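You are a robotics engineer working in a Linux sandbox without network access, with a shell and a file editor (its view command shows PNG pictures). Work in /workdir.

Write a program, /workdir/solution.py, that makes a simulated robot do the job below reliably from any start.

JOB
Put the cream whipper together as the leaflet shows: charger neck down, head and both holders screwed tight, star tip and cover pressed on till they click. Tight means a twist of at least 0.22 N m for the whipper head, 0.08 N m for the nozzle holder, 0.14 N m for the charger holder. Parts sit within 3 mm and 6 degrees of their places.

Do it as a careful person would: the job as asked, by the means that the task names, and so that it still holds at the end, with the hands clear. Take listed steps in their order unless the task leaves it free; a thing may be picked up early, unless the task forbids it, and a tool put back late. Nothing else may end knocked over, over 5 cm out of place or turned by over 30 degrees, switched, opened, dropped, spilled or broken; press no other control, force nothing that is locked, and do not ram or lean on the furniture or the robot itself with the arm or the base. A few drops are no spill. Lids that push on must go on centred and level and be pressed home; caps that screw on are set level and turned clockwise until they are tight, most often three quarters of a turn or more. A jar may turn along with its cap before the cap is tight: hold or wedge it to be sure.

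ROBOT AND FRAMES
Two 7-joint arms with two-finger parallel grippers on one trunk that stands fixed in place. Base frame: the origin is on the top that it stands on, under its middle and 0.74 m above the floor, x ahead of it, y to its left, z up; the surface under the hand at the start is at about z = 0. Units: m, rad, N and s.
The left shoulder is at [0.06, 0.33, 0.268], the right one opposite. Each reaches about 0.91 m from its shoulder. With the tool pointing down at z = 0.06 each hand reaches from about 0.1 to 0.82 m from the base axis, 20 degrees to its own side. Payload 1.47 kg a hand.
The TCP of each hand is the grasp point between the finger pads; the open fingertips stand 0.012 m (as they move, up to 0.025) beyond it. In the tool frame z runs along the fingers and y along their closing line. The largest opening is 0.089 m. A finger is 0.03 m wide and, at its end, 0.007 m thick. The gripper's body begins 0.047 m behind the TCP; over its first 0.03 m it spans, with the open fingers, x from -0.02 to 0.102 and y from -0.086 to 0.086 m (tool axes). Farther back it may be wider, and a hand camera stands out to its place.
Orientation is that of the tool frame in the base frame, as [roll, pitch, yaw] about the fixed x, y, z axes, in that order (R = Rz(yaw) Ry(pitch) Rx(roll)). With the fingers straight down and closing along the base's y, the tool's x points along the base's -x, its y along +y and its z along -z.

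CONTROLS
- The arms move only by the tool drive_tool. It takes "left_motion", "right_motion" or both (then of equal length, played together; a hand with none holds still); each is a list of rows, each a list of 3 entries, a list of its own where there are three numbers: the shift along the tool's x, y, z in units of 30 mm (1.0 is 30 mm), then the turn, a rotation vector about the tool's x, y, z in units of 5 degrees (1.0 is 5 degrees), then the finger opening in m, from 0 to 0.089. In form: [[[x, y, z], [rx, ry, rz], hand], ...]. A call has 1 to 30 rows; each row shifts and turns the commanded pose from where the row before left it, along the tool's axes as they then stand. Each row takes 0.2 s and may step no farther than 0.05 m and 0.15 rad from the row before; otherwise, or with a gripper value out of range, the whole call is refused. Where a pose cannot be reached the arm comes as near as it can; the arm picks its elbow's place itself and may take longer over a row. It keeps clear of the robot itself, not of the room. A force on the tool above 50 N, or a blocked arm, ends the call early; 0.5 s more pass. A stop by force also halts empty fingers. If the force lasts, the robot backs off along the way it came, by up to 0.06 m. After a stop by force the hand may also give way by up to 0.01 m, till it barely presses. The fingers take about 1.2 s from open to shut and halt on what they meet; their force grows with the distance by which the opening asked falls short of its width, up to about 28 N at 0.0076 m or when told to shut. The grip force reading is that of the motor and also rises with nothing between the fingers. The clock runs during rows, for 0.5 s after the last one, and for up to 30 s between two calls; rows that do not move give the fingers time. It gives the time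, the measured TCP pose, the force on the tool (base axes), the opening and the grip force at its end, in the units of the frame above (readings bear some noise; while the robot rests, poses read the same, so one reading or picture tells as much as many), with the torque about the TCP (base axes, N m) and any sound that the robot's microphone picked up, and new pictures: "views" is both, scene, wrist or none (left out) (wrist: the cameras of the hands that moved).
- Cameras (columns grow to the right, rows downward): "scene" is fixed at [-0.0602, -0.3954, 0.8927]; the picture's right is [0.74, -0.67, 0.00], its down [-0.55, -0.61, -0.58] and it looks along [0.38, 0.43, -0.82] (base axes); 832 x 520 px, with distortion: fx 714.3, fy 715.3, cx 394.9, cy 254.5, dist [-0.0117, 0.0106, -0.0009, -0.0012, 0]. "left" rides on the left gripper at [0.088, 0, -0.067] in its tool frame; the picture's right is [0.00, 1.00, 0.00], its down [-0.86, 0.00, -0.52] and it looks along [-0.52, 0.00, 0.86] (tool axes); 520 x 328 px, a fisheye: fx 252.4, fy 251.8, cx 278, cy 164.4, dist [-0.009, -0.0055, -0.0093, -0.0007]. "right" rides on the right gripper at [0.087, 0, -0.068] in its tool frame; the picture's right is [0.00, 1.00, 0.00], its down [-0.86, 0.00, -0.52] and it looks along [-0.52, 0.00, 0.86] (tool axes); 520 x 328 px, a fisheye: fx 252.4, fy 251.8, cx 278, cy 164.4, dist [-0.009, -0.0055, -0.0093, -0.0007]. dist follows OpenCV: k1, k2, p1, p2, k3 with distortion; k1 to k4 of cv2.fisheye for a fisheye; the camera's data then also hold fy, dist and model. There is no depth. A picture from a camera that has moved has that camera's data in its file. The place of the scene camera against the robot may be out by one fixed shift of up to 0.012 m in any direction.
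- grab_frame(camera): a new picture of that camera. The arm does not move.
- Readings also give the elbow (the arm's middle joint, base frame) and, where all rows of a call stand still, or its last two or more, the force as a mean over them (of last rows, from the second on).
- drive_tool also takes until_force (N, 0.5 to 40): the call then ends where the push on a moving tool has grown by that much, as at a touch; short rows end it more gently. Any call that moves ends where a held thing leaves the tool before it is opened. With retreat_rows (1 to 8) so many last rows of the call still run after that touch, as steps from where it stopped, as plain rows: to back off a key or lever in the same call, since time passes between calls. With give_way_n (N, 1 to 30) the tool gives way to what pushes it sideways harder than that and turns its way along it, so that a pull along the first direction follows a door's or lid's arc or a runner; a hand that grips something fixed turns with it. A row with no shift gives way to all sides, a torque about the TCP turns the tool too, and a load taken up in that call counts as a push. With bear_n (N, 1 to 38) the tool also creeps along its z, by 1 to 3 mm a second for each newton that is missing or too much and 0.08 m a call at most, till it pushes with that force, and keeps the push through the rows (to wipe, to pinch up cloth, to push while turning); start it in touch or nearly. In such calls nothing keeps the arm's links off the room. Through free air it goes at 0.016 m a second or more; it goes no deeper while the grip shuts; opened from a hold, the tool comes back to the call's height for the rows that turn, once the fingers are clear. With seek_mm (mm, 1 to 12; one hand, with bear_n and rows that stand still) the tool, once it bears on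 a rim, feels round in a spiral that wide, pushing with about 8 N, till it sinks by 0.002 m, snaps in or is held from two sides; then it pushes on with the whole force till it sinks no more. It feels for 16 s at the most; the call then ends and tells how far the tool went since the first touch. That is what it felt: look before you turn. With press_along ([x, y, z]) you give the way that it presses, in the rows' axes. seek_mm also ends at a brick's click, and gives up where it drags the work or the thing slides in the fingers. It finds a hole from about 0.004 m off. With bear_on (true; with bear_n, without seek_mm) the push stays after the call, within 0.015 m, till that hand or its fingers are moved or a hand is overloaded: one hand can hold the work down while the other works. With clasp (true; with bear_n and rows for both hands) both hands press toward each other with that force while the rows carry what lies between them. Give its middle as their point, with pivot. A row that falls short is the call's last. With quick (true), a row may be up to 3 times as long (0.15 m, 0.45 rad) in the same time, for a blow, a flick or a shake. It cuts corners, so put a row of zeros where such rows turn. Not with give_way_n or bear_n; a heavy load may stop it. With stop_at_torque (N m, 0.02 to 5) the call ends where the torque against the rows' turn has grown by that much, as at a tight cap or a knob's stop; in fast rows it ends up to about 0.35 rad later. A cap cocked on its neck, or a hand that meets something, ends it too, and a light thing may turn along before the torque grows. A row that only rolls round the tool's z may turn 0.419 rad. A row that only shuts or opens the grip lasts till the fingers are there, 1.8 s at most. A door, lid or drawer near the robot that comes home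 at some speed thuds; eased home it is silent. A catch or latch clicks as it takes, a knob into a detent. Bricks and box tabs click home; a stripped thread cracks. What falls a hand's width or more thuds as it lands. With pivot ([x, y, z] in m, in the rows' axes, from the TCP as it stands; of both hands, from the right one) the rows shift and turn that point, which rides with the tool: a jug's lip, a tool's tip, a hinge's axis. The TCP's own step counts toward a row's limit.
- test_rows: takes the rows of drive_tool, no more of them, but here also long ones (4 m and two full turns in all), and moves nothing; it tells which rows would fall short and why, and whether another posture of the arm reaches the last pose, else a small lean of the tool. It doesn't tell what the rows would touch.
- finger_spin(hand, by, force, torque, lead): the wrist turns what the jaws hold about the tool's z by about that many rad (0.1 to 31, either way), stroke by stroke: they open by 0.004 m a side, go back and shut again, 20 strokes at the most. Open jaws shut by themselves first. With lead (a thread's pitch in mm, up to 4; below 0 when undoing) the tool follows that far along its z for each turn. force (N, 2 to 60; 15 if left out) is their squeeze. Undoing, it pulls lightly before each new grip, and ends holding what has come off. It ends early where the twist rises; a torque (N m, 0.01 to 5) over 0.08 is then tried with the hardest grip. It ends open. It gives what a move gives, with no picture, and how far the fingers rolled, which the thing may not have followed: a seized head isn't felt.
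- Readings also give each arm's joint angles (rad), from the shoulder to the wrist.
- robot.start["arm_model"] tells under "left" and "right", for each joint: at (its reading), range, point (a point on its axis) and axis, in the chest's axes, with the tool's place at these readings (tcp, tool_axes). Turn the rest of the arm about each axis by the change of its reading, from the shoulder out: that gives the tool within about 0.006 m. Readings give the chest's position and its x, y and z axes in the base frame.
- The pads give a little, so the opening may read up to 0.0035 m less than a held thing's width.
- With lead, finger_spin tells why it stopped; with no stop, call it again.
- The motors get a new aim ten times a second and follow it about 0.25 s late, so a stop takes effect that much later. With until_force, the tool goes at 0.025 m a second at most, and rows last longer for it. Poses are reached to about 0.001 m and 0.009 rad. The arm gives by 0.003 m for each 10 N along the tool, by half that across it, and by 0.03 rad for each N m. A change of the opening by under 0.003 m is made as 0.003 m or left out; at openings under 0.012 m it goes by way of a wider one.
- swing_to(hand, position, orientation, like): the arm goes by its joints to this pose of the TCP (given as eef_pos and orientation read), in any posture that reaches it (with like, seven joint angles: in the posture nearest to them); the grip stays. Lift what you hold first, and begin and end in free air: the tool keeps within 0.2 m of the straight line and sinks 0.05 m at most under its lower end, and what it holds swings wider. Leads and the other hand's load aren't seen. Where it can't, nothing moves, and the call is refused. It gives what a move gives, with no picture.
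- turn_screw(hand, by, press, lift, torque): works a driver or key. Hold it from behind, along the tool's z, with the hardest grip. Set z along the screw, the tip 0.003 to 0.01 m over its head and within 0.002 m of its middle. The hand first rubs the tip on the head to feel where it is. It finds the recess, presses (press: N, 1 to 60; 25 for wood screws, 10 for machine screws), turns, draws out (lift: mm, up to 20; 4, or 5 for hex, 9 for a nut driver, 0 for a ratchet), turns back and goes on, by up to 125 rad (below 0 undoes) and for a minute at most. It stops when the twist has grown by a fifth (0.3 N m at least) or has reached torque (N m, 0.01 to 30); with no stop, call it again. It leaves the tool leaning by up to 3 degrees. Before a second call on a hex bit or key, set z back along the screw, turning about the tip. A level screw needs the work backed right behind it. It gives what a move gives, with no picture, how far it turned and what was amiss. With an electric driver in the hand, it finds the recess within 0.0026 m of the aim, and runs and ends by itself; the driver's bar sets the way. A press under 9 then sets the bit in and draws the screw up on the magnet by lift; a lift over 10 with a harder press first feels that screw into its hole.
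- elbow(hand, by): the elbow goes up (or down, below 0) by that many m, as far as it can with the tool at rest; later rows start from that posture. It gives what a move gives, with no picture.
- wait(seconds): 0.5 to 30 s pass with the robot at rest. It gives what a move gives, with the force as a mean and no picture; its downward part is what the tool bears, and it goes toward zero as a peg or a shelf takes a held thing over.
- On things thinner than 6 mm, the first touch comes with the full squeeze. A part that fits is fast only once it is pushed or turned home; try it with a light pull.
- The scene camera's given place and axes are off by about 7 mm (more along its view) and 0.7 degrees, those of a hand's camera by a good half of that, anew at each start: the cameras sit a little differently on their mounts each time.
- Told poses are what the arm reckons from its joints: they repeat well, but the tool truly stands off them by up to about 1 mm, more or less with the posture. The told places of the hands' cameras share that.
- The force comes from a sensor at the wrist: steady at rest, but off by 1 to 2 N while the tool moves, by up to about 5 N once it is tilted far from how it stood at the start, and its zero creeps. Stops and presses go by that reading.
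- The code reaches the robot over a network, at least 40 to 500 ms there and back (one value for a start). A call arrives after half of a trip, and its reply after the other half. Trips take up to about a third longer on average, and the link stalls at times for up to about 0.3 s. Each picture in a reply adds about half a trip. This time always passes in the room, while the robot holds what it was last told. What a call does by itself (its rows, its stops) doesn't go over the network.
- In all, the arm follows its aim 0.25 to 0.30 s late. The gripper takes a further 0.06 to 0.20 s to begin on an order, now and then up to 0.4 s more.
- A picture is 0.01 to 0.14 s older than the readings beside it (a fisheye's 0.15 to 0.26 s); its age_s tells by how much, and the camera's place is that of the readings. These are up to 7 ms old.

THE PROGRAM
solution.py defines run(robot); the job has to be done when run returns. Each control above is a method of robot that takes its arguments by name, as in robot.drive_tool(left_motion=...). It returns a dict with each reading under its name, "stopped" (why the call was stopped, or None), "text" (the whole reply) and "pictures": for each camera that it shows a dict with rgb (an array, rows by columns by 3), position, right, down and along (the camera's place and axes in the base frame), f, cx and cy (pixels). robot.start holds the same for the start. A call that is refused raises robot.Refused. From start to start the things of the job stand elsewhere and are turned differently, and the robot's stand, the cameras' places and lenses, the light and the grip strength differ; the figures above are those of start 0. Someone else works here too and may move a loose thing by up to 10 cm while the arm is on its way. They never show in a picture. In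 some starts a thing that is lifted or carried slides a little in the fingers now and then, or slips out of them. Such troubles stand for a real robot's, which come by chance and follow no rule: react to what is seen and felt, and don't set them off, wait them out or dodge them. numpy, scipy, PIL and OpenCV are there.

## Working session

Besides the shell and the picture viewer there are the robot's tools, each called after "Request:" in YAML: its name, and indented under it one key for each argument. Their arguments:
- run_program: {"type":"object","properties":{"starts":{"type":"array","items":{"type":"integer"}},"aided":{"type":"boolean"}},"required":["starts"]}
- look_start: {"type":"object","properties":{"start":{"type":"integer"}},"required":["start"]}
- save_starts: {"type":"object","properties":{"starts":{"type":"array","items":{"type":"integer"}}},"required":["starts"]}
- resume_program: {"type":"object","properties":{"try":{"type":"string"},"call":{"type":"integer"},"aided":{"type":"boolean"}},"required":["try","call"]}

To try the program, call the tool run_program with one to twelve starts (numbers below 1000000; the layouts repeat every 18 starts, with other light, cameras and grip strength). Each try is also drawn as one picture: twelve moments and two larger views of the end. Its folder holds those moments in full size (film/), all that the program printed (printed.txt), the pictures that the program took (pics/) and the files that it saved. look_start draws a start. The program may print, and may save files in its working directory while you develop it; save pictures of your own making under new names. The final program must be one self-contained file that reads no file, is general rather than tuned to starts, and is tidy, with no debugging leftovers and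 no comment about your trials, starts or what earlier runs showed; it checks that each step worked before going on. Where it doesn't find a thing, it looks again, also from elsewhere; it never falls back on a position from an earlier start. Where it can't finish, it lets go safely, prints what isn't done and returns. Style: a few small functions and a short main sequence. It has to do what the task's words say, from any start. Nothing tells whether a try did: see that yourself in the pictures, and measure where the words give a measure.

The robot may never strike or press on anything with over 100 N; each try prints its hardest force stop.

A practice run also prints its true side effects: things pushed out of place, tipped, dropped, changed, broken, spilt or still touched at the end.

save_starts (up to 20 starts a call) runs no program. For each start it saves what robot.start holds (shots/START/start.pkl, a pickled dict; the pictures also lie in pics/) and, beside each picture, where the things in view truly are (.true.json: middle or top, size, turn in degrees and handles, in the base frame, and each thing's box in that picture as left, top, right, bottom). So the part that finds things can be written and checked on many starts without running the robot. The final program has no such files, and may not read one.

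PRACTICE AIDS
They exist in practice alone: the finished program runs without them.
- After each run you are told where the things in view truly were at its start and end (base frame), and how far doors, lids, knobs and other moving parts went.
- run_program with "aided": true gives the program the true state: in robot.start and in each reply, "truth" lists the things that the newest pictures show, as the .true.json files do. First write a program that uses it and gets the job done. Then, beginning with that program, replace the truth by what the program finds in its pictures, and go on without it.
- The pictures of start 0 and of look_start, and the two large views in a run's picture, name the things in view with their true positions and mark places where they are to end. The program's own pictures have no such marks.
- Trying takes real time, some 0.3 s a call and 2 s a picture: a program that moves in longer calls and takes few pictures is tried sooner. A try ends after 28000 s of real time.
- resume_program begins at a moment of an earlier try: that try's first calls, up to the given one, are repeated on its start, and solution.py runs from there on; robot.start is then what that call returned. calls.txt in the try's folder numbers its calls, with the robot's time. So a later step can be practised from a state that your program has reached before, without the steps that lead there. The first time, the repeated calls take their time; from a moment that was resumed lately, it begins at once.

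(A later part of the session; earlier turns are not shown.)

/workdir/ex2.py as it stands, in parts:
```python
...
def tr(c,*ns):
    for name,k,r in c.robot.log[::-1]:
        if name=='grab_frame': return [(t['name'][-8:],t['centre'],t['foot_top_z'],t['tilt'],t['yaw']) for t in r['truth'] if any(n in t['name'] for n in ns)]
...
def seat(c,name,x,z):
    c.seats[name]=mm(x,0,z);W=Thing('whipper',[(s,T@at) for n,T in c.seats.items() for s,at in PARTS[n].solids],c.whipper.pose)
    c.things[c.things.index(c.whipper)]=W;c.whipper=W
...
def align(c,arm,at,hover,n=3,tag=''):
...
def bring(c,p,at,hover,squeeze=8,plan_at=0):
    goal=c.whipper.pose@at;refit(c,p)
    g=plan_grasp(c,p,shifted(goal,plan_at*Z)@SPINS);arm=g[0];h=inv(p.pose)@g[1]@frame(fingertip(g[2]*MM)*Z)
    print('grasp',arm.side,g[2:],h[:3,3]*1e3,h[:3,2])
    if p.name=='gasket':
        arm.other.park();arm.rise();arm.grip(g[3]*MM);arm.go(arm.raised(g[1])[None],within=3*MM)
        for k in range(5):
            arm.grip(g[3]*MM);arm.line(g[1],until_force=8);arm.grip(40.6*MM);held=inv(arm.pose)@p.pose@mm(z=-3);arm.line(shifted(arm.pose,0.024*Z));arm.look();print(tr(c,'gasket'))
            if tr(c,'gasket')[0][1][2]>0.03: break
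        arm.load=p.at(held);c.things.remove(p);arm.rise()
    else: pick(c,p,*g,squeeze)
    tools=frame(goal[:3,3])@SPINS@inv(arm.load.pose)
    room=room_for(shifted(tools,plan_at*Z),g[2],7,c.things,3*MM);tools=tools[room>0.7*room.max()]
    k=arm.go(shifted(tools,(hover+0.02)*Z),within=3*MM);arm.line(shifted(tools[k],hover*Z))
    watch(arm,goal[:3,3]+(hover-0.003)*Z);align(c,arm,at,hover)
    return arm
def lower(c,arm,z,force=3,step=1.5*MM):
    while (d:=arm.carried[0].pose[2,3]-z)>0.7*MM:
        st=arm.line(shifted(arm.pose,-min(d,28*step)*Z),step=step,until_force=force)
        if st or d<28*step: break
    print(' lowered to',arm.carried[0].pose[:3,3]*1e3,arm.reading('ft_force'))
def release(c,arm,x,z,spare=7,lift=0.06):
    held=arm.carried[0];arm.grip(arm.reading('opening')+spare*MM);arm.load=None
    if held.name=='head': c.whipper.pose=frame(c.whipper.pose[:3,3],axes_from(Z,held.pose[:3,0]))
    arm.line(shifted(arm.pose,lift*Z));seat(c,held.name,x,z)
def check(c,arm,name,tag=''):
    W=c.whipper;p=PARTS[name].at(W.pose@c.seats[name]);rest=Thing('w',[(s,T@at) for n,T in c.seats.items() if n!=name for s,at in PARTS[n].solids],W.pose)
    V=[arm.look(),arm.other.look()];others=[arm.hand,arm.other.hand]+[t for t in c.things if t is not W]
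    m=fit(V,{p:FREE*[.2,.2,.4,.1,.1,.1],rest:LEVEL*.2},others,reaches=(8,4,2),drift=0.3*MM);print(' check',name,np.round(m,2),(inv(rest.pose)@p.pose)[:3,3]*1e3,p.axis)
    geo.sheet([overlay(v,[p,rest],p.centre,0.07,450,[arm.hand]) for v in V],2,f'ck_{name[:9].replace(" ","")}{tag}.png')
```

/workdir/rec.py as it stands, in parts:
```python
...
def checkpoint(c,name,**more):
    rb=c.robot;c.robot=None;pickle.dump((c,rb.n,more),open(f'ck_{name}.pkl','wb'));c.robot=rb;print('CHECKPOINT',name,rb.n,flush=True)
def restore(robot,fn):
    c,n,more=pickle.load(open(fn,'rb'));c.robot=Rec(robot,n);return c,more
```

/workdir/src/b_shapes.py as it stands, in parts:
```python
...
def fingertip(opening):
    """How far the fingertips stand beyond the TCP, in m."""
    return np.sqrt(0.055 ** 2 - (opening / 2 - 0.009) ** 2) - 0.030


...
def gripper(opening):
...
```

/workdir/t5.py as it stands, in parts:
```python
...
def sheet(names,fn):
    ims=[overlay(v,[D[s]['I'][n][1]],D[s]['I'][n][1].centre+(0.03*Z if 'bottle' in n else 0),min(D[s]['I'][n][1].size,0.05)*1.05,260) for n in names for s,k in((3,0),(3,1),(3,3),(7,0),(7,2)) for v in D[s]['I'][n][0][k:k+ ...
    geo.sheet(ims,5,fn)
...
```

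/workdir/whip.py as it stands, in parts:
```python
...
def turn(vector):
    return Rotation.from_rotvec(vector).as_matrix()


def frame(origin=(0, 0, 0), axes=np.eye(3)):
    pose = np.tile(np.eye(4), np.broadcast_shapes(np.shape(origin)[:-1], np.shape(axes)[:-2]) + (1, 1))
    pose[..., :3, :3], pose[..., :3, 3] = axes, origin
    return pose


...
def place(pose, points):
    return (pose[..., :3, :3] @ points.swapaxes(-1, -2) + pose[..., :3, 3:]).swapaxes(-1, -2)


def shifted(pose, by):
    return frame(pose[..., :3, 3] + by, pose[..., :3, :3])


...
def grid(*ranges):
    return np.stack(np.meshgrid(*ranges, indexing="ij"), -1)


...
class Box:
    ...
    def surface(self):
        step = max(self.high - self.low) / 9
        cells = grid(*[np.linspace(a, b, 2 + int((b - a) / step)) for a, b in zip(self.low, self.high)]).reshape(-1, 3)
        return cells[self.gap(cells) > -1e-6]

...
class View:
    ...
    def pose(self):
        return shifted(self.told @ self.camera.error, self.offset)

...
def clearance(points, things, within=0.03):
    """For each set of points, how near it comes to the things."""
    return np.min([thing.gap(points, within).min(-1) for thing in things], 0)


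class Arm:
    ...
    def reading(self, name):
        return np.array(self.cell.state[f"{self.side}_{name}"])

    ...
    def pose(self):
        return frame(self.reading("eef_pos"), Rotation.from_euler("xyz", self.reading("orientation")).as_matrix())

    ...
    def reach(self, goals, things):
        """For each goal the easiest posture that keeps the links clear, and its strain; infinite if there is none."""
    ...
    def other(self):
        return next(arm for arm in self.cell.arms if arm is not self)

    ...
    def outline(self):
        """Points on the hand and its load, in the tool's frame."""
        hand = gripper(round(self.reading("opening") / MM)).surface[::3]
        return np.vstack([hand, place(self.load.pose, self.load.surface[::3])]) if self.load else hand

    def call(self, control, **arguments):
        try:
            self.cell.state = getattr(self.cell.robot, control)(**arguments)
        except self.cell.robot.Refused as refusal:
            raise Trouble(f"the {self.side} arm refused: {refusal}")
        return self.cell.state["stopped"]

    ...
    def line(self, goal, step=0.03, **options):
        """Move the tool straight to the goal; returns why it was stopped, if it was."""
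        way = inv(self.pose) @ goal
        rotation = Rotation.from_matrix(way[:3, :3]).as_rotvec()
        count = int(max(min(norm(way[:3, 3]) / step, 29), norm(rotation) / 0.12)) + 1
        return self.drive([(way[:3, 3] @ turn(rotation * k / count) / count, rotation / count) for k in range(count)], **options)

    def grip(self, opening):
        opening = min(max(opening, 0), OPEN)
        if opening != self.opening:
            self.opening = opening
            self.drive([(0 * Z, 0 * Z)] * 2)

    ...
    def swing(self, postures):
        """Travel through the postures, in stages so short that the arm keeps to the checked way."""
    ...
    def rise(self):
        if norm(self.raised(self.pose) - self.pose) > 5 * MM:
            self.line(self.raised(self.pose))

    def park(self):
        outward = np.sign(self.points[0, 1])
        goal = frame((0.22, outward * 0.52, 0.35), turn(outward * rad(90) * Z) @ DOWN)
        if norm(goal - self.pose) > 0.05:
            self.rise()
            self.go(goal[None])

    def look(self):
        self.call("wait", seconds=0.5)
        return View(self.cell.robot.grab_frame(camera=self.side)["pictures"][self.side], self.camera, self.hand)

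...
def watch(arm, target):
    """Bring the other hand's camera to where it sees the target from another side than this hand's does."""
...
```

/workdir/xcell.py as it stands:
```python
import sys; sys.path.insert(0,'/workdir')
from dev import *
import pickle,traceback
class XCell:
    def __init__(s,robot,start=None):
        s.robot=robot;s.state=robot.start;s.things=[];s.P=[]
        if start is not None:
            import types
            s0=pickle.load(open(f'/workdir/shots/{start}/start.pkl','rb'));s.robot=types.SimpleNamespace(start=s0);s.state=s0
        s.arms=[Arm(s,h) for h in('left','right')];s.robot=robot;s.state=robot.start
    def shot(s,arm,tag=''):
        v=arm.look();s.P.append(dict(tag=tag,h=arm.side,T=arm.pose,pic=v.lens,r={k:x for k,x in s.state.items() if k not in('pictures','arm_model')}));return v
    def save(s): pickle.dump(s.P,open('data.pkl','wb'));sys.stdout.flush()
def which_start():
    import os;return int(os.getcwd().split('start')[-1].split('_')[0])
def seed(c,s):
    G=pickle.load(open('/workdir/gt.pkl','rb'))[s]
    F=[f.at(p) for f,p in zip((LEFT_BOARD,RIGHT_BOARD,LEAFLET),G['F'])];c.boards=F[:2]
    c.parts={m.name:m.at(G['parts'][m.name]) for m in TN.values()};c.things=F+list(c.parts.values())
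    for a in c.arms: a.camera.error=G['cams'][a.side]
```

```bash
cd /workdir/runs/017_start1; python -c "
import cv2,numpy as np
a=[cv2.imread(f) for f in ('al_sleeve.png','al_measuring.png','al_head.png')];cv2.imwrite('/workdir/v/a.png',np.vstack(a))"; tail -3 log.txt | head -2 | cut -c200-400
```

```text
.31, 0.059, 0.142], [0.113, 0.17], 0, 75.0)]
```

View /workdir/v/a.png

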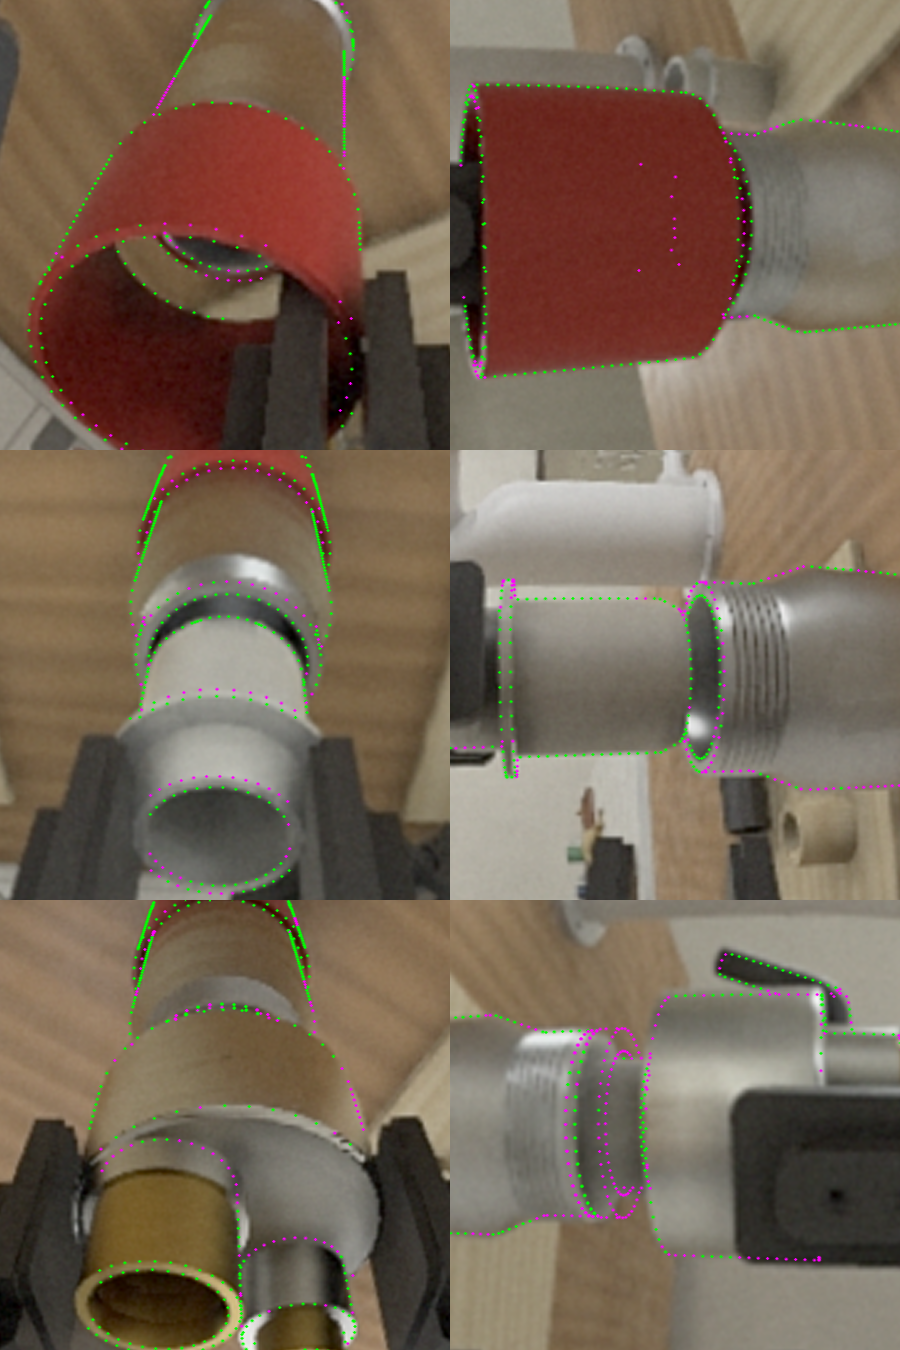

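```bash
cd /workdir; cat >> ex2.py <<'E'
def steady(c,sweep):
    W=c.whipper;ch=grid(rad(np.arange(0,360,10)),rad([2,6,10]),[0.073,0.078],[0.014]).reshape(-1,4)
    tools=frame(W.pose[:3,3]+ch[:,2:3]*Z,turn(ch[:,:1]*Z)@turn((np.pi/2-ch[:,1:2])*Y)@DOWN)@frame(-0.014*Z)
    hand=gripper(70).surface[::2]
    room=np.min([clearance(place(tools@frame(-b*Z),hand),[ROOM,TRUNK,*c.things],0.008) for b in (0,0.03,0.06)],0)
    tools,ch=tools[room>0.005],ch[room>0.005];best=[]
    for a in c.arms:
        st=np.maximum(a.reach(tools,[ROOM,TRUNK,*c.things])[1],a.reach(tools@frame(-0.06*Z),[ROOM,TRUNK,*c.things])[1])+4*ch[:,1]+20*ch[:,2];best.append(st);print('steady',a.side,np.isfinite(st).sum(),st.min(),ch[st.argmin()],tools[st.argmin()][:3,0])
    return tools,best
def hold_bottle(c,arm):
    tools,best=steady(c,None);st=best[c.arms.index(arm)];ok=np.isfinite(st);tools=tools[ok]
    arm.rise();arm.grip(0.07);k=arm.go(tools@frame(-0.06*Z),st[ok],within=4*MM)
    arm.line(tools[k],until_force=5);arm.grip(0.044);print('holding',arm.reading('opening'),arm.reading('ft_force'))
E
python - <<'E'
p='/workdir/ex2.py';s=open(p).read()
s=s.replace("if tr(c,'gasket')[0][1][2]>0.03: break","""z=tr(c,'gasket')[0][1][2]
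            if z>0.0375: held=inv(arm.pose)@shifted(p.pose,(z-0.022)*Z);break
            if z>0.027: arm.line(shifted(arm.pose,(0.0235-z)*Z))""")
open(p,'w').write(s)
E
cat > solution.py <<'E'
import sys; sys.path.insert(0,'/workdir')
from ex2 import *
def run(robot):
    sys.stdout=open('log.txt','w');c,m=restore(robot,'/workdir/runs/017_start1/ck_tube.pkl');c.robot.verbose=False;L,R=c.arms;P=c.parts
    try:
        seat(c,'sleeve',0,11.7)
        a=bring(c,P['gasket'],mm(z=120),0.016,plan_at=0.011);print(tr(c,'gasket'));lower(c,a,0.120,step=MM);release(c,a,0,120);check(c,a,'gasket');print(tr(c,'gasket','tube','bottle'))
        checkpoint(c,'gasket')
        a=bring(c,P['head'],mm(z=104),0.032);lower(c,a,0.100,step=MM);a.other.look();print(tr(c,'head','bottle'))
        release(c,a,0,113,spare=12);check(c,a,'head');print(tr(c,'head','bottle'))
        checkpoint(c,'head',side=a.side)
        R.park();hold_bottle(c,L);L.look();print(tr(c,'head','bottle'));checkpoint(c,'held')
    except Exception: traceback.print_exc(file=sys.stdout)
    sys.stdout.flush()
E
```

```text
(no output)
```

Request:
resume_program:
  try: "017_start1"
  call: 92
  aided: true

```text
start 1: the program ran to its end; ended at 274 s after 116 calls; force stops 0; side effects: cw bottle is still touched; picture: runs/018_start1/film.png
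truly, at the start (base frame, m): whipper bottle middle [0.321, 0.056, 0.059], turned -78.0 degrees; grip sleeve middle [0.474, 0.204, 0.032], turned -178.0 degrees; measuring tube middle [0.224, 0.198, 0.034], turned 117.0 degrees; gasket middle [0.42, 0.294, 0.022], turned 85.0 degrees; valve piston middle [0.235, -0.183, 0.028], turned -86.0 degrees; cream charger middle [0.234, -0.277, 0.033], turned 122.0 degrees; whipper head middle [0.376, 0.217, 0.038], turned 98.0 degrees; nozzle holder middle [0.474, -0.107, 0.021], turned 138.0 degrees; charger holder middle [0.301, -0.212, 0.024], turned -171.0 degrees; star tip middle [0.403, -0.074, 0.017], turned -108.0 degrees; tip cover middle [0.465, -0.249, 0.019], turned -97.0 degrees; drying board middle [0.347, -0.159, 0.019], turned -89.0 degrees; leaflet middle [0.63, 0.03, 0.133], turned -90.0 degrees; drying board middle [0.361, 0.248, 0.012], turned -95.0 degrees
truly, at the end (base frame, m): whipper bottle middle [0.321, 0.056, 0.059], turned -78.0 degrees; grip sleeve middle [0.321, 0.056, 0.034], turned 151.0 degrees; valve piston middle [0.235, -0.183, 0.028], turned -86.0 degrees; cream charger middle [0.234, -0.277, 0.033], turned 122.0 degrees; whipper head middle [0.307, 0.058, 0.143], turned 75.0 degrees; nozzle holder middle [0.474, -0.107, 0.021], turned 138.0 degrees; charger holder middle [0.301, -0.212, 0.024], turned -171.0 degrees; star tip middle [0.403, -0.074, 0.017], turned -108.0 degrees; tip cover middle [0.465, -0.249, 0.019], turned -97.0 degrees; drying board middle [0.347, -0.159, 0.019], turned -89.0 degrees; drying board middle [0.361, 0.248, 0.012], turned -95.0 degrees; leaflet middle [0.63, 0.03, 0.133], turned -90.0 degrees
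```

```bash
cd /workdir; cat runs/018_start1/log.txt | cut -c1-210
```

```text
gasket refit [0.81] [-0.4   0.02  0.  ] [0. 0. 1.]
grasp left (np.float64(42.8), np.float64(58.8)) [ 0. -0. -9.] [ 0.  0. -1.]
  #111 155s drive_ l {'until_force': 8} p[419.9 294.1  34.5] F[-0.5  0.1  0.3] Mz0.000 o58.8 g0 j7 2.18 
  #113 157s drive_ l  p[419.4 294.   57.8] F[0.  0.8 0. ] Mz0.000 o41.1 g1 j7 2.20 stopped in row 1 (left hand): the held thing left the tool; the commanded pose is now the measured one
[('gasket', [0.42, 0.294, 0.04], [0.038, 0.043], 0, 85.0)]
 align gasket [0.26 0.57] held moved [ 0.44  0.65 -1.5 ] W [-0.6  -0.1  -0.15] err [-1.02 -1.36  1.46] rot [ 2.04 -1.8   0.  ]
 align gasket [0.28 0.57] held moved [0.27 2.21 0.13] W [ 0.12 -0.19  0.22] err [ 0.4  -2.23 -0.21] rot [-0.24  2.24  0.  ]
 align gasket [0.3  0.57] held moved [-0.97  1.83 -0.37] W [0.07 0.03 0.05] err [ 0.5  -1.39  1.18] rot [ 0.85  1.66 -0.  ]
[('gasket', [0.32, 0.056, 0.131], [0.126, 0.136], 5, 38.0)]
  #139 184s drive_ l {'until_force': 3} p[321.3  51.  147. ] F[-0.2  0.3  1.8] Mz-0.010 o40.8 g0 j7 2.12 stopped in row 15 (left hand): the force on the tool changed by as much as was asked; the commanded pose 
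 lowered to [320.44  56.33 124.97] [-0.2  0.3  1.8]
 check gasket [0.4  0.59] [ -0.47   0.11 120.35] [ 0.01 -0.01  1.  ]
[('r bottle', [0.321, 0.056, 0.059], [0.0, 0.118], 0, -78.0), ('ing tube', [0.321, 0.056, 0.108], [0.083, 0.132], 0, 102.0), ('gasket', [0.32, 0.056, 0.128], [0.117, 0.14], 17, 39.0)]
CHECKPOINT gasket 145
head refit [0.51] [ 0.05 -0.2   0.  ] [0. 0. 1.]
grasp left (np.float64(57.4), np.float64(73.4)) [ 0. -0. 15.] [ 0.  0. -1.]
  #163 215s drive_ l {'until_force': 8} p[386.3 218.4  46. ] F[-0.1  0.1  0.4] Mz-0.010 o72.8 g0 j7 1.24 
 align head [0.56 0.53] held moved [ 1.26 -0.05  1.48] W [0.3  0.59 0.48] err [-0.82  0.18 -0.88] rot [ 0.08 -0.99  0.  ]
 align head [0.58 0.52] held moved [ 0.05  0.08 -0.08] W [0.   0.06 0.12] err [ 0.06  0.53 -0.07] rot [-0.11  0.08  0.  ]
 align head [0.58 0.52] held moved [ 0.11 -0.23 -0.1 ] W [ 0.07 -0.15  0.08] err [ 0.02 -0.38  0.3 ] rot [-0.09  0.08  0.  ]
  #188 245s drive_ l {'until_force': 3} p[320.   55.6 155.2] F[-0.1  0.8 -1.3] Mz-0.010 o58.0 g24 j7 1.31 stopped in row 20 (left hand): the force on the tool changed by as much as was asked; the commanded pose
 lowered to [321.29  55.67 120.1 ] [-0.1  0.8 -1.3]
[('r bottle', [0.321, 0.056, 0.059], [0.0, 0.118], 0, -78.0), ('per head', [0.31, 0.058, 0.147], [0.118, 0.176], 1, 75.0)]
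 check head [0.49 0.64] [ -0.65   0.51 115.72] [-0.11 -0.03  0.99]
[('r bottle', [0.321, 0.056, 0.059], [0.0, 0.118], 0, -78.0), ('per head', [0.307, 0.057, 0.143], [0.107, 0.178], 9, 74.0)]
CHECKPOINT head 196
steady left 43 3.738063754442039 [0.87 0.03 0.07 0.01] [-0.02 -0.03  1.  ]
steady right 12 3.9534331203656907 [5.41 0.17 0.07 0.01] [-0.11  0.13  0.98]
  #205 270s drive_ l {'until_force': 5} p[314.6  44.6  80.5] F[-2.7  0.4  0. ] Mz-0.420 o69.7 g0 j7 2.76 
holding 0.0515 [-3.   0.4 -0.2]
[('r bottle', [0.321, 0.056, 0.059], [0.0, 0.118], 0, -78.0), ('per head', [0.307, 0.058, 0.143], [0.107, 0.178], 9, 75.0)]
CHECKPOINT held 208
```

```bash
cd /workdir/runs/018_start1; python -c "
import cv2,numpy as np
a=[cv2.imread(f) for f in ('al_gasket.png','ck_gasket.png','ck_head.png')];cv2.imwrite('/workdir/v/a.png',np.vstack(a))"
```

```text
(no output)
```

View /workdir/v/a.png

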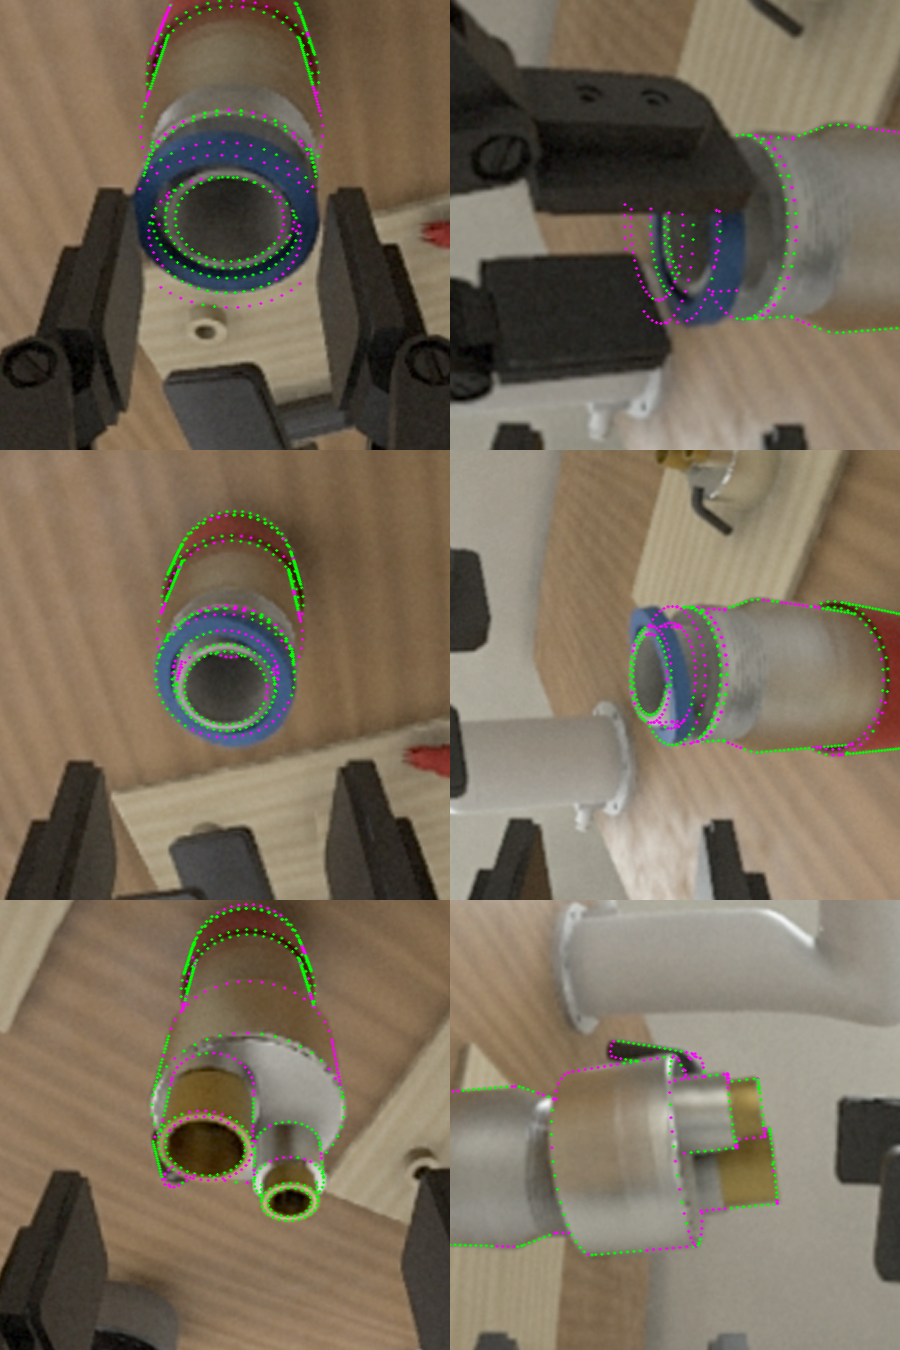

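```bash
cd /workdir; cat >> ex2.py <<'E'
def inh(c,arm,n):
    arm.look();t=tr(c,n)[0];print('   in hand',n,place(inv(arm.pose),np.array([t[1]]))[0]*1e3,'tilt',t[3],'o',arm.reading('opening'),'tip %.1f'%(fingertip(arm.reading('opening'))*1e3))
E
cat > solution.py <<'E'
import sys; sys.path.insert(0,'/workdir')
from ex2 import *
def run(robot):
    sys.stdout=open('log.txt','w');c,m=restore(robot,'/workdir/runs/017_start1/ck_tube.pkl');c.robot.n=114;c.robot.verbose=False;L,R=c.arms;P=c.parts
    c.state=robot.start
    try:
        seat(c,'sleeve',0,11.7);p=P['gasket'];c.things.remove(p);a=L;a.opening=0.0406;inh(c,a,'gasket')
        a.load=p.at(inv(a.pose)@shifted(p.pose,0.018*Z));a.grip(0.0374);inh(c,a,'gasket');a.rise();inh(c,a,'gasket')
        goal=c.whipper.pose@mm(z=120);tools=frame(goal[:3,3])@SPINS@inv(a.load.pose)
        k=a.go(shifted(tools,0.04*Z),within=3*MM);inh(c,a,'gasket');a.line(shifted(tools[k],0.018*Z));inh(c,a,'gasket')
        watch(a,goal[:3,3]+0.013*Z);inh(c,a,'gasket');align(c,a,mm(z=120),0.016,tag='a');a.grip(0.0406);inh(c,a,'gasket');align(c,a,mm(z=120),0.014);inh(c,a,'gasket')
        checkpoint(c,'over')
        lower(c,a,0.120,step=MM);inh(c,a,'gasket');release(c,a,0,120,lift=0.025);a.look();print(tr(c,'gasket'))
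        a.grip(0.0325);T=frame(c.whipper.pose[:3,3]+(0.136+fingertip(0.0325))*Z,a.pose[:3,:3]);a.line(T);a.line(shifted(T,-0.014*Z),step=MM,until_force=3);a.look();print(tr(c,'gasket','bottle'),'tips',a.pose[2,3]-fingertip(0.0325))
        a.line(shifted(a.pose,0.06*Z));a.grip(OPEN);check(c,a,'gasket');print(tr(c,'gasket','tube','bottle'))
        checkpoint(c,'gasket')
    except Exception: traceback.print_exc(file=sys.stdout)
    sys.stdout.flush()
E
sed -n 112,116p runs/018_start1/calls.txt
```

```text
112 156.2 s drive_tool
113 157.1 s drive_tool
114 158.2 s wait
115 158.2 s grab_frame
116 159.5 s drive_tool
```

Request:
resume_program:
  try: "018_start1"
  call: 114
  aided: true

```text
start 1: the program ran to its end; ended at 222 s after 74 calls; force stops 0; side effects: none; picture: runs/019_start1/film.png
truly, at the start (base frame, m): whipper bottle middle [0.321, 0.056, 0.059], turned -78.0 degrees; grip sleeve middle [0.474, 0.204, 0.032], turned -178.0 degrees; measuring tube middle [0.224, 0.198, 0.034], turned 117.0 degrees; gasket middle [0.42, 0.294, 0.022], turned 85.0 degrees; valve piston middle [0.235, -0.183, 0.028], turned -86.0 degrees; cream charger middle [0.234, -0.277, 0.033], turned 122.0 degrees; whipper head middle [0.376, 0.217, 0.038], turned 98.0 degrees; nozzle holder middle [0.474, -0.107, 0.021], turned 138.0 degrees; charger holder middle [0.301, -0.212, 0.024], turned -171.0 degrees; star tip middle [0.403, -0.074, 0.017], turned -108.0 degrees; tip cover middle [0.465, -0.249, 0.019], turned -97.0 degrees; drying board middle [0.347, -0.159, 0.019], turned -89.0 degrees; leaflet middle [0.63, 0.03, 0.133], turned -90.0 degrees; drying board middle [0.361, 0.248, 0.012], turned -95.0 degrees
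truly, at the end (base frame, m): whipper bottle middle [0.321, 0.056, 0.059], turned -78.0 degrees; grip sleeve middle [0.321, 0.056, 0.034], turned 151.0 degrees; measuring tube middle [0.322, 0.056, 0.108], turned 103.0 degrees; gasket middle [0.42, 0.294, 0.022], turned 84.0 degrees; valve piston middle [0.235, -0.183, 0.028], turned -86.0 degrees; cream charger middle [0.234, -0.277, 0.033], turned 122.0 degrees; whipper head middle [0.376, 0.217, 0.038], turned 98.0 degrees; nozzle holder middle [0.474, -0.107, 0.021], turned 138.0 degrees; charger holder middle [0.301, -0.212, 0.024], turned -171.0 degrees; star tip middle [0.403, -0.074, 0.017], turned -108.0 degrees; tip cover middle [0.465, -0.249, 0.019], turned -97.0 degrees; drying board middle [0.347, -0.159, 0.019], turned -89.0 degrees; drying board middle [0.361, 0.248, 0.012], turned -95.0 degrees; leaflet middle [0.63, 0.03, 0.133], turned -90.0 degrees
```

```bash
cd /workdir; cat runs/019_start1/log.txt | cut -c1-210
```

```text
   in hand gasket [-0.11  0.52 17.8 ] tilt 0 o 0.0411 tip 23.8
   in hand gasket [-0.15  0.51 35.8 ] tilt 0 o 0.0372 tip 24.2
   in hand gasket [-0.74  0.9  97.6 ] tilt 0 o 0.0372 tip 24.2
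   in hand gasket [253.87  32.95 160.42] tilt 0 o 0.0372 tip 24.2
   in hand gasket [257.85  32.04 135.71] tilt 0 o 0.0372 tip 24.2
   in hand gasket [257.85  32.04 135.71] tilt 0 o 0.0372 tip 24.2
 align gasket [0.14 0.54] held moved [0.64 0.13 0.82] W [-0.47  0.02 -0.29] err [-0.36  1.41 -2.81] rot [ 2.23  1.46 -0.  ]
 align gasket [0.11 0.55] held moved [-0.65  0.56  0.11] W [ 0.12 -0.11 -0.26] err [ 0.78 -0.76 -0.54] rot [ 0.66 -0.06  0.  ]
 align gasket [0.11 0.54] held moved [ 0.12  0.81 -0.06] W [-0.05 -0.04 -0.12] err [ 0.09 -0.77  0.29] rot [ 2.53 -0.26  0.  ]
   in hand gasket [246.95  38.65 153.14] tilt 0 o 0.04 tip 23.9
 align gasket [0.14 0.54] held moved [0.14 1.98 0.16] W [-0.07  0.05 -0.05] err [-0.08 -2.1  -3.01] rot [-1.04 -3.55  0.  ]
 align gasket [0.14 0.55] held moved [-0.69 -0.29 -0.87] W [0.   0.15 0.05] err [0.83 0.4  1.42] rot [-0.68 -1.21  0.  ]
 align gasket [0.16 0.54] held moved [-1.5  -0.22 -1.8 ] W [ 0.1  -0.11 -0.01] err [ 1.2  -0.07  1.42] rot [-1.36 -1.22  0.  ]
   in hand gasket [251.15  23.38 150.53] tilt 0 o 0.04 tip 23.9
CHECKPOINT over 170
  #171 205s drive_ l {'until_force': 3} p[319.9  51.8 144.9] F[-0.6  0.8  1.2] Mz-0.020 o40.3 g0 j7 2.23 stopped in row 14 (left hand): the force on the tool changed by as much as was asked; the commanded pose 
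 lowered to [319.95  54.74 122.91] [-0.6  0.8  1.2]
   in hand gasket [252.18  24.54 140.12] tilt 0 o 0.04 tip 23.9
[('gasket', [0.42, 0.294, 0.022], [0.019, 0.024], 0, 84.0)]
  #180 215s drive_ l {'until_force': 3} p[320.9  54.1 146.1] F[-0.4  0.4  0.9] Mz-0.020 o32.5 g0 j7 2.22 
[('r bottle', [0.321, 0.056, 0.059], [0.0, 0.118], 0, -78.0), ('gasket', [0.42, 0.294, 0.022], [0.019, 0.024], 0, 84.0)] tips 0.12157993488631916
 check gasket [0.3  0.56] [  0.93   0.69 118.88] [-0.02 -0.04  1.  ]
[('r bottle', [0.321, 0.056, 0.059], [0.0, 0.118], 0, -78.0), ('ing tube', [0.322, 0.056, 0.108], [0.083, 0.132], 0, 103.0), ('gasket', [0.42, 0.294, 0.022], [0.019, 0.024], 0, 84.0)]
CHECKPOINT gasket 188
```

```bash
cd /workdir; cat > solution.py <<'E'
import sys; sys.path.insert(0,'/workdir')
from ex2 import *
def run(robot):
    sys.stdout=open('log.txt','w');c,m=restore(robot,'/workdir/runs/017_start1/ck_tube.pkl');c.robot.n=114;c.robot.verbose=False;L,R=c.arms;P=c.parts
    c.state=robot.start
    try:
        p=P['gasket'];c.things.remove(p);a=L;a.opening=0.0406;inh(c,a,'gasket');T=a.pose
        def shake():
            T=a.pose
            a.line(shifted(T,0.03*Z));inh(c,a,'gasket')
            a.line(T);inh(c,a,'gasket')
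            q=a.posture;a.swing([q,q+[0.5,0,0,0,0,0,0.8]]);inh(c,a,'gasket');a.swing([a.posture,q]);inh(c,a,'gasket')
        a.line(shifted(T,0.02*Z),step=0.003);inh(c,a,'gasket');shake()
        B=frame([0.35,0.29,0.0098+fingertip(0.038)],T[:3,:3]);a.line(shifted(B,0.04*Z),step=0.01);a.line(B,until_force=3,step=0.005);a.grip(0.056);inh(c,a,'gasket')
        for o in (39.5,37,34,30):
            print('squeeze',o);a.grip(o*MM);a.call('wait',seconds=3);inh(c,a,'gasket');a.line(shifted(B,0.06*Z),step=0.006);inh(c,a,'gasket');shake()
            g=tr(c,'gasket')[0][1]
            if g[2]>0.03: a.line(B,until_force=3,step=0.005);a.grip(0.056)
            else: a.grip(0.056);B[:2,3]=g[:2];a.line(shifted(B,0.04*Z));a.line(B,until_force=3,step=0.005)
    except Exception: traceback.print_exc(file=sys.stdout)
    sys.stdout.flush()
E
```

```text
(no output)
```

Request:
resume_program:
  try: "018_start1"
  call: 114
  aided: true

```text
start 1: the program ran to its end; ended at 280 s after 109 calls; force stops 0; side effects: none; picture: runs/020_start1/film.png
truly, at the start (base frame, m): whipper bottle middle [0.321, 0.056, 0.059], turned -78.0 degrees; grip sleeve middle [0.474, 0.204, 0.032], turned -178.0 degrees; measuring tube middle [0.224, 0.198, 0.034], turned 117.0 degrees; gasket middle [0.42, 0.294, 0.022], turned 85.0 degrees; valve piston middle [0.235, -0.183, 0.028], turned -86.0 degrees; cream charger middle [0.234, -0.277, 0.033], turned 122.0 degrees; whipper head middle [0.376, 0.217, 0.038], turned 98.0 degrees; nozzle holder middle [0.474, -0.107, 0.021], turned 138.0 degrees; charger holder middle [0.301, -0.212, 0.024], turned -171.0 degrees; star tip middle [0.403, -0.074, 0.017], turned -108.0 degrees; tip cover middle [0.465,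 -0.249, 0.019], turned -97.0 degrees; drying board middle [0.347, -0.159, 0.019], turned -89.0 degrees; leaflet middle [0.63, 0.03, 0.133], turned -90.0 degrees; drying board middle [0.361, 0.248, 0.012], turned -95.0 degrees
truly, at the end (base frame, m): whipper bottle middle [0.301, 0.016, 0.059], turned -67.0 degrees; grip sleeve middle [0.301, 0.016, 0.034], turned 159.0 degrees; measuring tube middle [0.301, 0.015, 0.108], turned 119.0 degrees; gasket middle [0.414, 0.228, 0.012], turned 82.0 degrees; valve piston middle [0.235, -0.183, 0.028], turned -86.0 degrees; cream charger middle [0.234, -0.277, 0.033], turned 122.0 degrees; whipper head middle [0.326, 0.103, 0.029], turned 114.0 degrees; nozzle holder middle [0.474, -0.107, 0.021], turned 138.0 degrees; charger holder middle [0.301, -0.212, 0.024], turned -171.0 degrees; star tip middle [0.403, -0.074, 0.017], turned -108.0 degrees; tip cover middle [0.465, -0.249, 0.019], turned -97.0 degrees; drying board middle [0.36, 0.246, 0.012], turned -95.0 degrees; leaflet middle [0.63, 0.03, 0.133], turned -90.0 degrees; drying board middle [0.347, -0.159, 0.019], turned -89.0 degrees
```

```bash
cd /workdir; cat runs/020_start1/log.txt | grep -v '  #' | cut -c1-110
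```

```text
   in hand gasket [-0.11  0.52 17.8 ] tilt 0 o 0.0411 tip 23.8
   in hand gasket [-0.89  0.08 18.  ] tilt 0 o 0.0411 tip 23.8
   in hand gasket [-1.02  0.7  18.  ] tilt 0 o 0.0411 tip 23.8
   in hand gasket [-0.32  0.29 18.2 ] tilt 0 o 0.0411 tip 23.8
   in hand gasket [ 28.18 110.89  67.28] tilt 0 o 0.0408 tip 23.8
   in hand gasket [-55.49 -39.    65.77] tilt 0 o 0.0408 tip 23.8
   in hand gasket [-86.34  24.43  21.64] tilt 0 o 0.0559 tip 21.6
squeeze 39.5
   in hand gasket [-86.34  24.43  21.64] tilt 0 o 0.04 tip 23.9
   in hand gasket [-86.37  25.13  82.58] tilt 0 o 0.04 tip 23.9
   in hand gasket [-86.26  24.73 111.88] tilt 0 o 0.04 tip 23.9
   in hand gasket [-86.47  25.04  83.18] tilt 0 o 0.04 tip 23.9
   in hand gasket [-38.86 133.57  84.21] tilt 0 o 0.04 tip 23.9
   in hand gasket [-86.76  25.59  83.21] tilt 0 o 0.04 tip 23.9
squeeze 37
   in hand gasket [ 0.19 -0.09 21.5 ] tilt 0 o 0.0377 tip 24.1
   in hand gasket [ 0.82  0.01 81.81] tilt 0 o 0.0369 tip 24.2
   in hand gasket [  0.7    0.21 111.41] tilt 0 o 0.0369 tip 24.2
   in hand gasket [ 0.44  0.26 82.61] tilt 0 o 0.0369 tip 24.2
   in hand gasket [ 40.17 177.83  84.61] tilt 0 o 0.0369 tip 24.2
   in hand gasket [-0.13  0.31 83.3 ] tilt 0 o 0.0369 tip 24.2
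squeeze 34
   in hand gasket [ 0.37  0.66 21.5 ] tilt 0 o 0.0348 tip 24.4
   in hand gasket [-0.51 -0.33 81.7 ] tilt 0 o 0.0341 tip 24.4
   in hand gasket [ -0.58  -0.15 111.4 ] tilt 0 o 0.0341 tip 24.4
   in hand gasket [-0.02 -0.39 82.2 ] tilt 0 o 0.0341 tip 24.4
   in hand gasket [ 40.91 177.54  83.21] tilt 0 o 0.0341 tip 24.4
   in hand gasket [ 0.16 -0.18 82.4 ] tilt 0 o 0.0341 tip 24.4
squeeze 30
   in hand gasket [-0.57  0.44 21.9 ] tilt 0 o 0.0304 tip 24.6
   in hand gasket [-0.62  0.45 22.2 ] tilt 0 o 0.0304 tip 24.6
   in hand gasket [-0.45 -0.25 22.4 ] tilt 0 o 0.0304 tip 24.6
   in hand gasket [-0.62  0.45 22.1 ] tilt 0 o 0.0304 tip 24.6
   in hand gasket [ 0.13  0.56 22.9 ] tilt 0 o 0.0304 tip 24.6
   in hand gasket [-0.45  0.11 22.8 ] tilt 0 o 0.0304 tip 24.6
```

```bash
cd /workdir; cat > solution.py <<'E'
import sys; sys.path.insert(0,'/workdir')
from ex2 import *
def run(robot):
    sys.stdout=open('log.txt','w');c,m=restore(robot,'/workdir/runs/017_start1/ck_tube.pkl');c.robot.n=114;c.robot.verbose=False;L,R=c.arms;P=c.parts
    c.state=robot.start
    try:
        p=P['gasket'];c.things.remove(p);a=L;a.opening=0.0406;T=a.pose
        B=frame([0.35,0.29,0.0098+fingertip(0.038)],T[:3,:3])
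        def st():
            a.look();t=tr(c,'gasket')[0];q=place(inv(a.pose),np.array([t[1]]))[0]*1e3;print('[%.0f %.0f %.1f t%d o%.1f g%.1f]'%(*q,t[3],a.reading('opening')*1e3,a.reading('gripper_force')),end=' ');return q[2]<30
        def shake(n):
            if not st(): return
            H=shifted(B,0.12*Z);a.line(H);st()
            for k in range(n):
                q=a.posture;a.swing([q,q+[0.5,0,0,0,0,0,0.8]]);st();a.swing([a.posture,q]);a.line(shifted(H,-0.02*Z));a.line(H)
                if not st(): break
        def back():
            g=tr(c,'gasket')[0][1];print(flush=True)
            if g[2]>0.03: a.line(shifted(B,0.02*Z));a.line(B,until_force=3,step=0.005);a.grip(0.056)
            else: a.grip(0.056);B[:2,3]=g[:2];a.line(shifted(B,0.04*Z));a.line(B,until_force=3,step=0.005)
        a.rise();shake(4);back()
        for o in (41.3,40.6,39.8,32,30,27,30):
            print('squeeze',o,end=' ');a.grip(o*MM);a.call('wait',seconds=1);st();a.line(shifted(B,0.03*Z),step=0.006);shake(2);back()
    except Exception: traceback.print_exc(file=sys.stdout)
    sys.stdout.flush()
E
```

```text
(no output)
```

Request:
resume_program:
  try: "018_start1"
  call: 114
  aided: true

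```text
start 1: the program ran to its end; ended at 267 s after 103 calls; force stops 0; side effects: cw tube is still touched; picture: runs/021_start1/film.png
truly, at the start (base frame, m): whipper bottle middle [0.321, 0.056, 0.059], turned -78.0 degrees; grip sleeve middle [0.474, 0.204, 0.032], turned -178.0 degrees; measuring tube middle [0.224, 0.198, 0.034], turned 117.0 degrees; gasket middle [0.42, 0.294, 0.022], turned 85.0 degrees; valve piston middle [0.235, -0.183, 0.028], turned -86.0 degrees; cream charger middle [0.234, -0.277, 0.033], turned 122.0 degrees; whipper head middle [0.376, 0.217, 0.038], turned 98.0 degrees; nozzle holder middle [0.474, -0.107, 0.021], turned 138.0 degrees; charger holder middle [0.301, -0.212, 0.024], turned -171.0 degrees; star tip middle [0.403, -0.074, 0.017], turned -108.0 degrees; tip cover middle [0.465, -0.249, 0.019], turned -97.0 degrees; drying board middle [0.347, -0.159, 0.019], turned -89.0 degrees; leaflet middle [0.63, 0.03, 0.133], turned -90.0 degrees; drying board middle [0.361, 0.248, 0.012], turned -95.0 degrees
truly, at the end (base frame, m): whipper bottle middle [0.322, 0.056, 0.059], turned -78.0 degrees; grip sleeve middle [0.321, 0.056, 0.034], turned 151.0 degrees; measuring tube middle [0.322, 0.056, 0.108], turned 103.0 degrees; gasket middle [0.308, 0.114, 0.003], turned -74.0 degrees; valve piston middle [0.235, -0.183, 0.028], turned -86.0 degrees; cream charger middle [0.234, -0.277, 0.033], turned 122.0 degrees; whipper head middle [0.376, 0.217, 0.038], turned 98.0 degrees; nozzle holder middle [0.474, -0.107, 0.021], turned 138.0 degrees; charger holder middle [0.301, -0.212, 0.024], turned -171.0 degrees; star tip middle [0.403, -0.074, 0.017], turned -108.0 degrees; tip cover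 middle [0.465, -0.249, 0.019], turned -97.0 degrees; drying board middle [0.361, 0.248, 0.012], turned -95.0 degrees; drying board middle [0.347, -0.159, 0.019], turned -89.0 degrees; leaflet middle [0.63, 0.03, 0.133], turned -90.0 degrees
```

```bash
cd /workdir; cat runs/021_start1/log.txt | sed 's/  #.*//' | grep . | cut -c1-330
```

```text
[-0 1 17.2 t0 o41.1 g1.2] [-1 0 17.1 t0 o41.1 g0.1] [-1 -0 17.6 t0 o41.1 g1.3] [-1 -0 17.9 t0 o41.1 g0.5] [-0 -0 18.0 t0 o41.1 g0.8] [-1 0 19.3 t0 o41.1 g0.3] [-35 -24 145.6 t169 o40.8 g0.0] [-132 -125 150.1 t180 o40.8 g0.0] 
squeeze 41.3 [-0 -1 47.5 t180 o40.8 g0.1] [-0 0 60.5 t180 o40.8 g0.1] 
squeeze 40.6 [0 -1 47.3 t180 o40.8 g0.0] [-0 0 60.0 t180 o40.8 g0.0] 
squeeze 39.8 [0 -0 47.1 t180 o40.0 g0.1] [-1 0 61.0 t180 o40.0 g0.0] 
squeeze 32 [0 0 47.0 t180 o32.0 g0.0] [1 -0 60.7 t180 o32.0 g0.1] 
squeeze 30 [-1 -0 47.4 t180 o29.9 g0.0] [0 0 60.5 t180 o29.9 g0.0] 
squeeze 27 [-0 -0 47.0 t180 o26.8 g0.1] [-1 0 61.2 t180 o26.8 g0.0] 
squeeze 30 [1 -0 47.0 t180 o29.9 g0.0] [-1 -0 60.3 t180 o29.9 g0.1] 
```

```bash
cd /workdir; cat > solution.py <<'E'
import sys; sys.path.insert(0,'/workdir')
from ex2 import *
def run(robot):
    sys.stdout=open('log.txt','w');c,m=restore(robot,'/workdir/runs/017_start1/ck_tube.pkl');c.robot.n=114;c.robot.verbose=False;L,R=c.arms;P=c.parts
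    c.state=robot.start
    try:
        seat(c,'sleeve',0,11.7);p=P['gasket'];c.things.remove(p);a=L;a.opening=0.0406;T=a.pose
        B=frame([0.35,0.29,0.0098+fingertip(0.038)],T[:3,:3])
        def st():
            a.look();t=tr(c,'gasket')[0];q=place(inv(a.pose),np.array([t[1]]))[0]*1e3;print('[%.0f %.0f %.1f t%d o%.1f g%.1f]'%(*q,t[3],a.reading('opening')*1e3,a.reading('gripper_force')),t[1]);return q[2]<40
        a.line(frame([*B[:2,3],T[2,3]],T[:3,:3]),step=0.008);st();a.line(B,step=0.004);a.grip(0.056);st();a.rise();a.grip(0.022);ims=[]
        for lean in (0,25):
            a.look();g=np.array(tr(c,'gasket')[0][1]);p.pose=frame([*g[:2],0.009],T[:3,:3]@DOWN)
            w=0.015 if lean==0 else 0.006
            corner=frame([0,0.0214-w/2,0.0005],turn(rad(-lean)*Y)@DOWN)
            tool=p.pose@corner@frame([0.0135*(lean>0),0,-fingertip(w)])
            a.grip(0.0356 if lean==0 else 0.022)
            if lean==0: tool=p.pose@frame([0,0.0035+0.0125,0.0005],DOWN)@frame(-fingertip(0.025)*Z);a.grip(0.025)
            a.line(shifted(tool,0.03*Z));a.line(shifted(tool,0.008*Z));print(a.line(tool,until_force=2,step=MM),'lowest',place(a.pose,a.outline())[:,2].min(),a.hand.gap(g[None]*[1,1,0]+0.009*Z));ims.append(a.look().lens['rgb'])
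            a.grip(0);st();ims.append(a.look().lens['rgb']);T1=a.pose;a.line(shifted(T1,0.03*Z),step=0.006);ims.append(a.look().lens['rgb'])
            if st():
                a.line(shifted(T1,0.13*Z));q=a.posture;a.swing([q,q+[0.5,0,0,0,0,0,0.5]]);a.swing([a.posture,q]);st();a.line(shifted(T1,0.02*Z));a.line(T1,until_force=3)
                if lean: break
            a.grip(0.025);a.rise()
        geo.sheet([i[130:,150:410] for i in ims],3,'s.png',1.3)
        p.pose=frame([*tr(c,'gasket')[0][1][:2],0.009]);a.load=p.at(inv(a.pose)@p.pose);a.rise()
        goal=c.whipper.pose@mm(z=120);tools=frame(goal[:3,3])@SPINS@inv(a.load.pose)
        k=a.go(shifted(tools,0.04*Z),within=3*MM);a.line(shifted(tools[k],0.018*Z))
        watch(a,goal[:3,3]+0.013*Z);align(c,a,mm(z=120),0.015);st();checkpoint(c,'over')
        lower(c,a,0.128,step=MM,force=2);st();release(c,a,0,120,lift=0.025);a.look();print(tr(c,'gasket','bottle'));checkpoint(c,'dropped')
    except Exception: traceback.print_exc(file=sys.stdout)
    sys.stdout.flush()
E
```

```text
(no output)
```

Request:
resume_program:
  try: "018_start1"
  call: 114
  aided: true

```text
start 1: the program ran to its end; ended at 260 s after 95 calls; force stops 0; side effects: cw gasket is still touched; picture: runs/022_start1/film.png
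truly, at the start (base frame, m): whipper bottle middle [0.321, 0.056, 0.059], turned -78.0 degrees; grip sleeve middle [0.474, 0.204, 0.032], turned -178.0 degrees; measuring tube middle [0.224, 0.198, 0.034], turned 117.0 degrees; gasket middle [0.42, 0.294, 0.022], turned 85.0 degrees; valve piston middle [0.235, -0.183, 0.028], turned -86.0 degrees; cream charger middle [0.234, -0.277, 0.033], turned 122.0 degrees; whipper head middle [0.376, 0.217, 0.038], turned 98.0 degrees; nozzle holder middle [0.474, -0.107, 0.021], turned 138.0 degrees; charger holder middle [0.301, -0.212, 0.024], turned -171.0 degrees; star tip middle [0.403, -0.074, 0.017], turned -108.0 degrees; tip cover middle [0.465, -0.249, 0.019], turned -97.0 degrees; drying board middle [0.347, -0.159, 0.019], turned -89.0 degrees; leaflet middle [0.63, 0.03, 0.133], turned -90.0 degrees; drying board middle [0.361, 0.248, 0.012], turned -95.0 degrees
truly, at the end (base frame, m): whipper bottle middle [0.321, 0.056, 0.059], turned -78.0 degrees; grip sleeve middle [0.321, 0.056, 0.034], turned 151.0 degrees; measuring tube middle [0.322, 0.056, 0.108], turned 103.0 degrees; gasket middle [0.328, 0.062, 0.165], turned -21.0 degrees; valve piston middle [0.235, -0.183, 0.028], turned -86.0 degrees; cream charger middle [0.234, -0.277, 0.033], turned 122.0 degrees; whipper head middle [0.376, 0.219, 0.038], turned 97.0 degrees; nozzle holder middle [0.474, -0.107, 0.021], turned 138.0 degrees; charger holder middle [0.301, -0.212, 0.024], turned -171.0 degrees; star tip middle [0.403, -0.074, 0.017], turned -108.0 degrees; tip cover middle [0.465, -0.249, 0.019], turned -97.0 degrees; drying board middle [0.347, -0.159, 0.019], turned -89.0 degrees; drying board middle [0.362, 0.251, 0.012], turned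 -96.0 degrees; leaflet middle [0.63, 0.03, 0.133], turned -90.0 degrees
```

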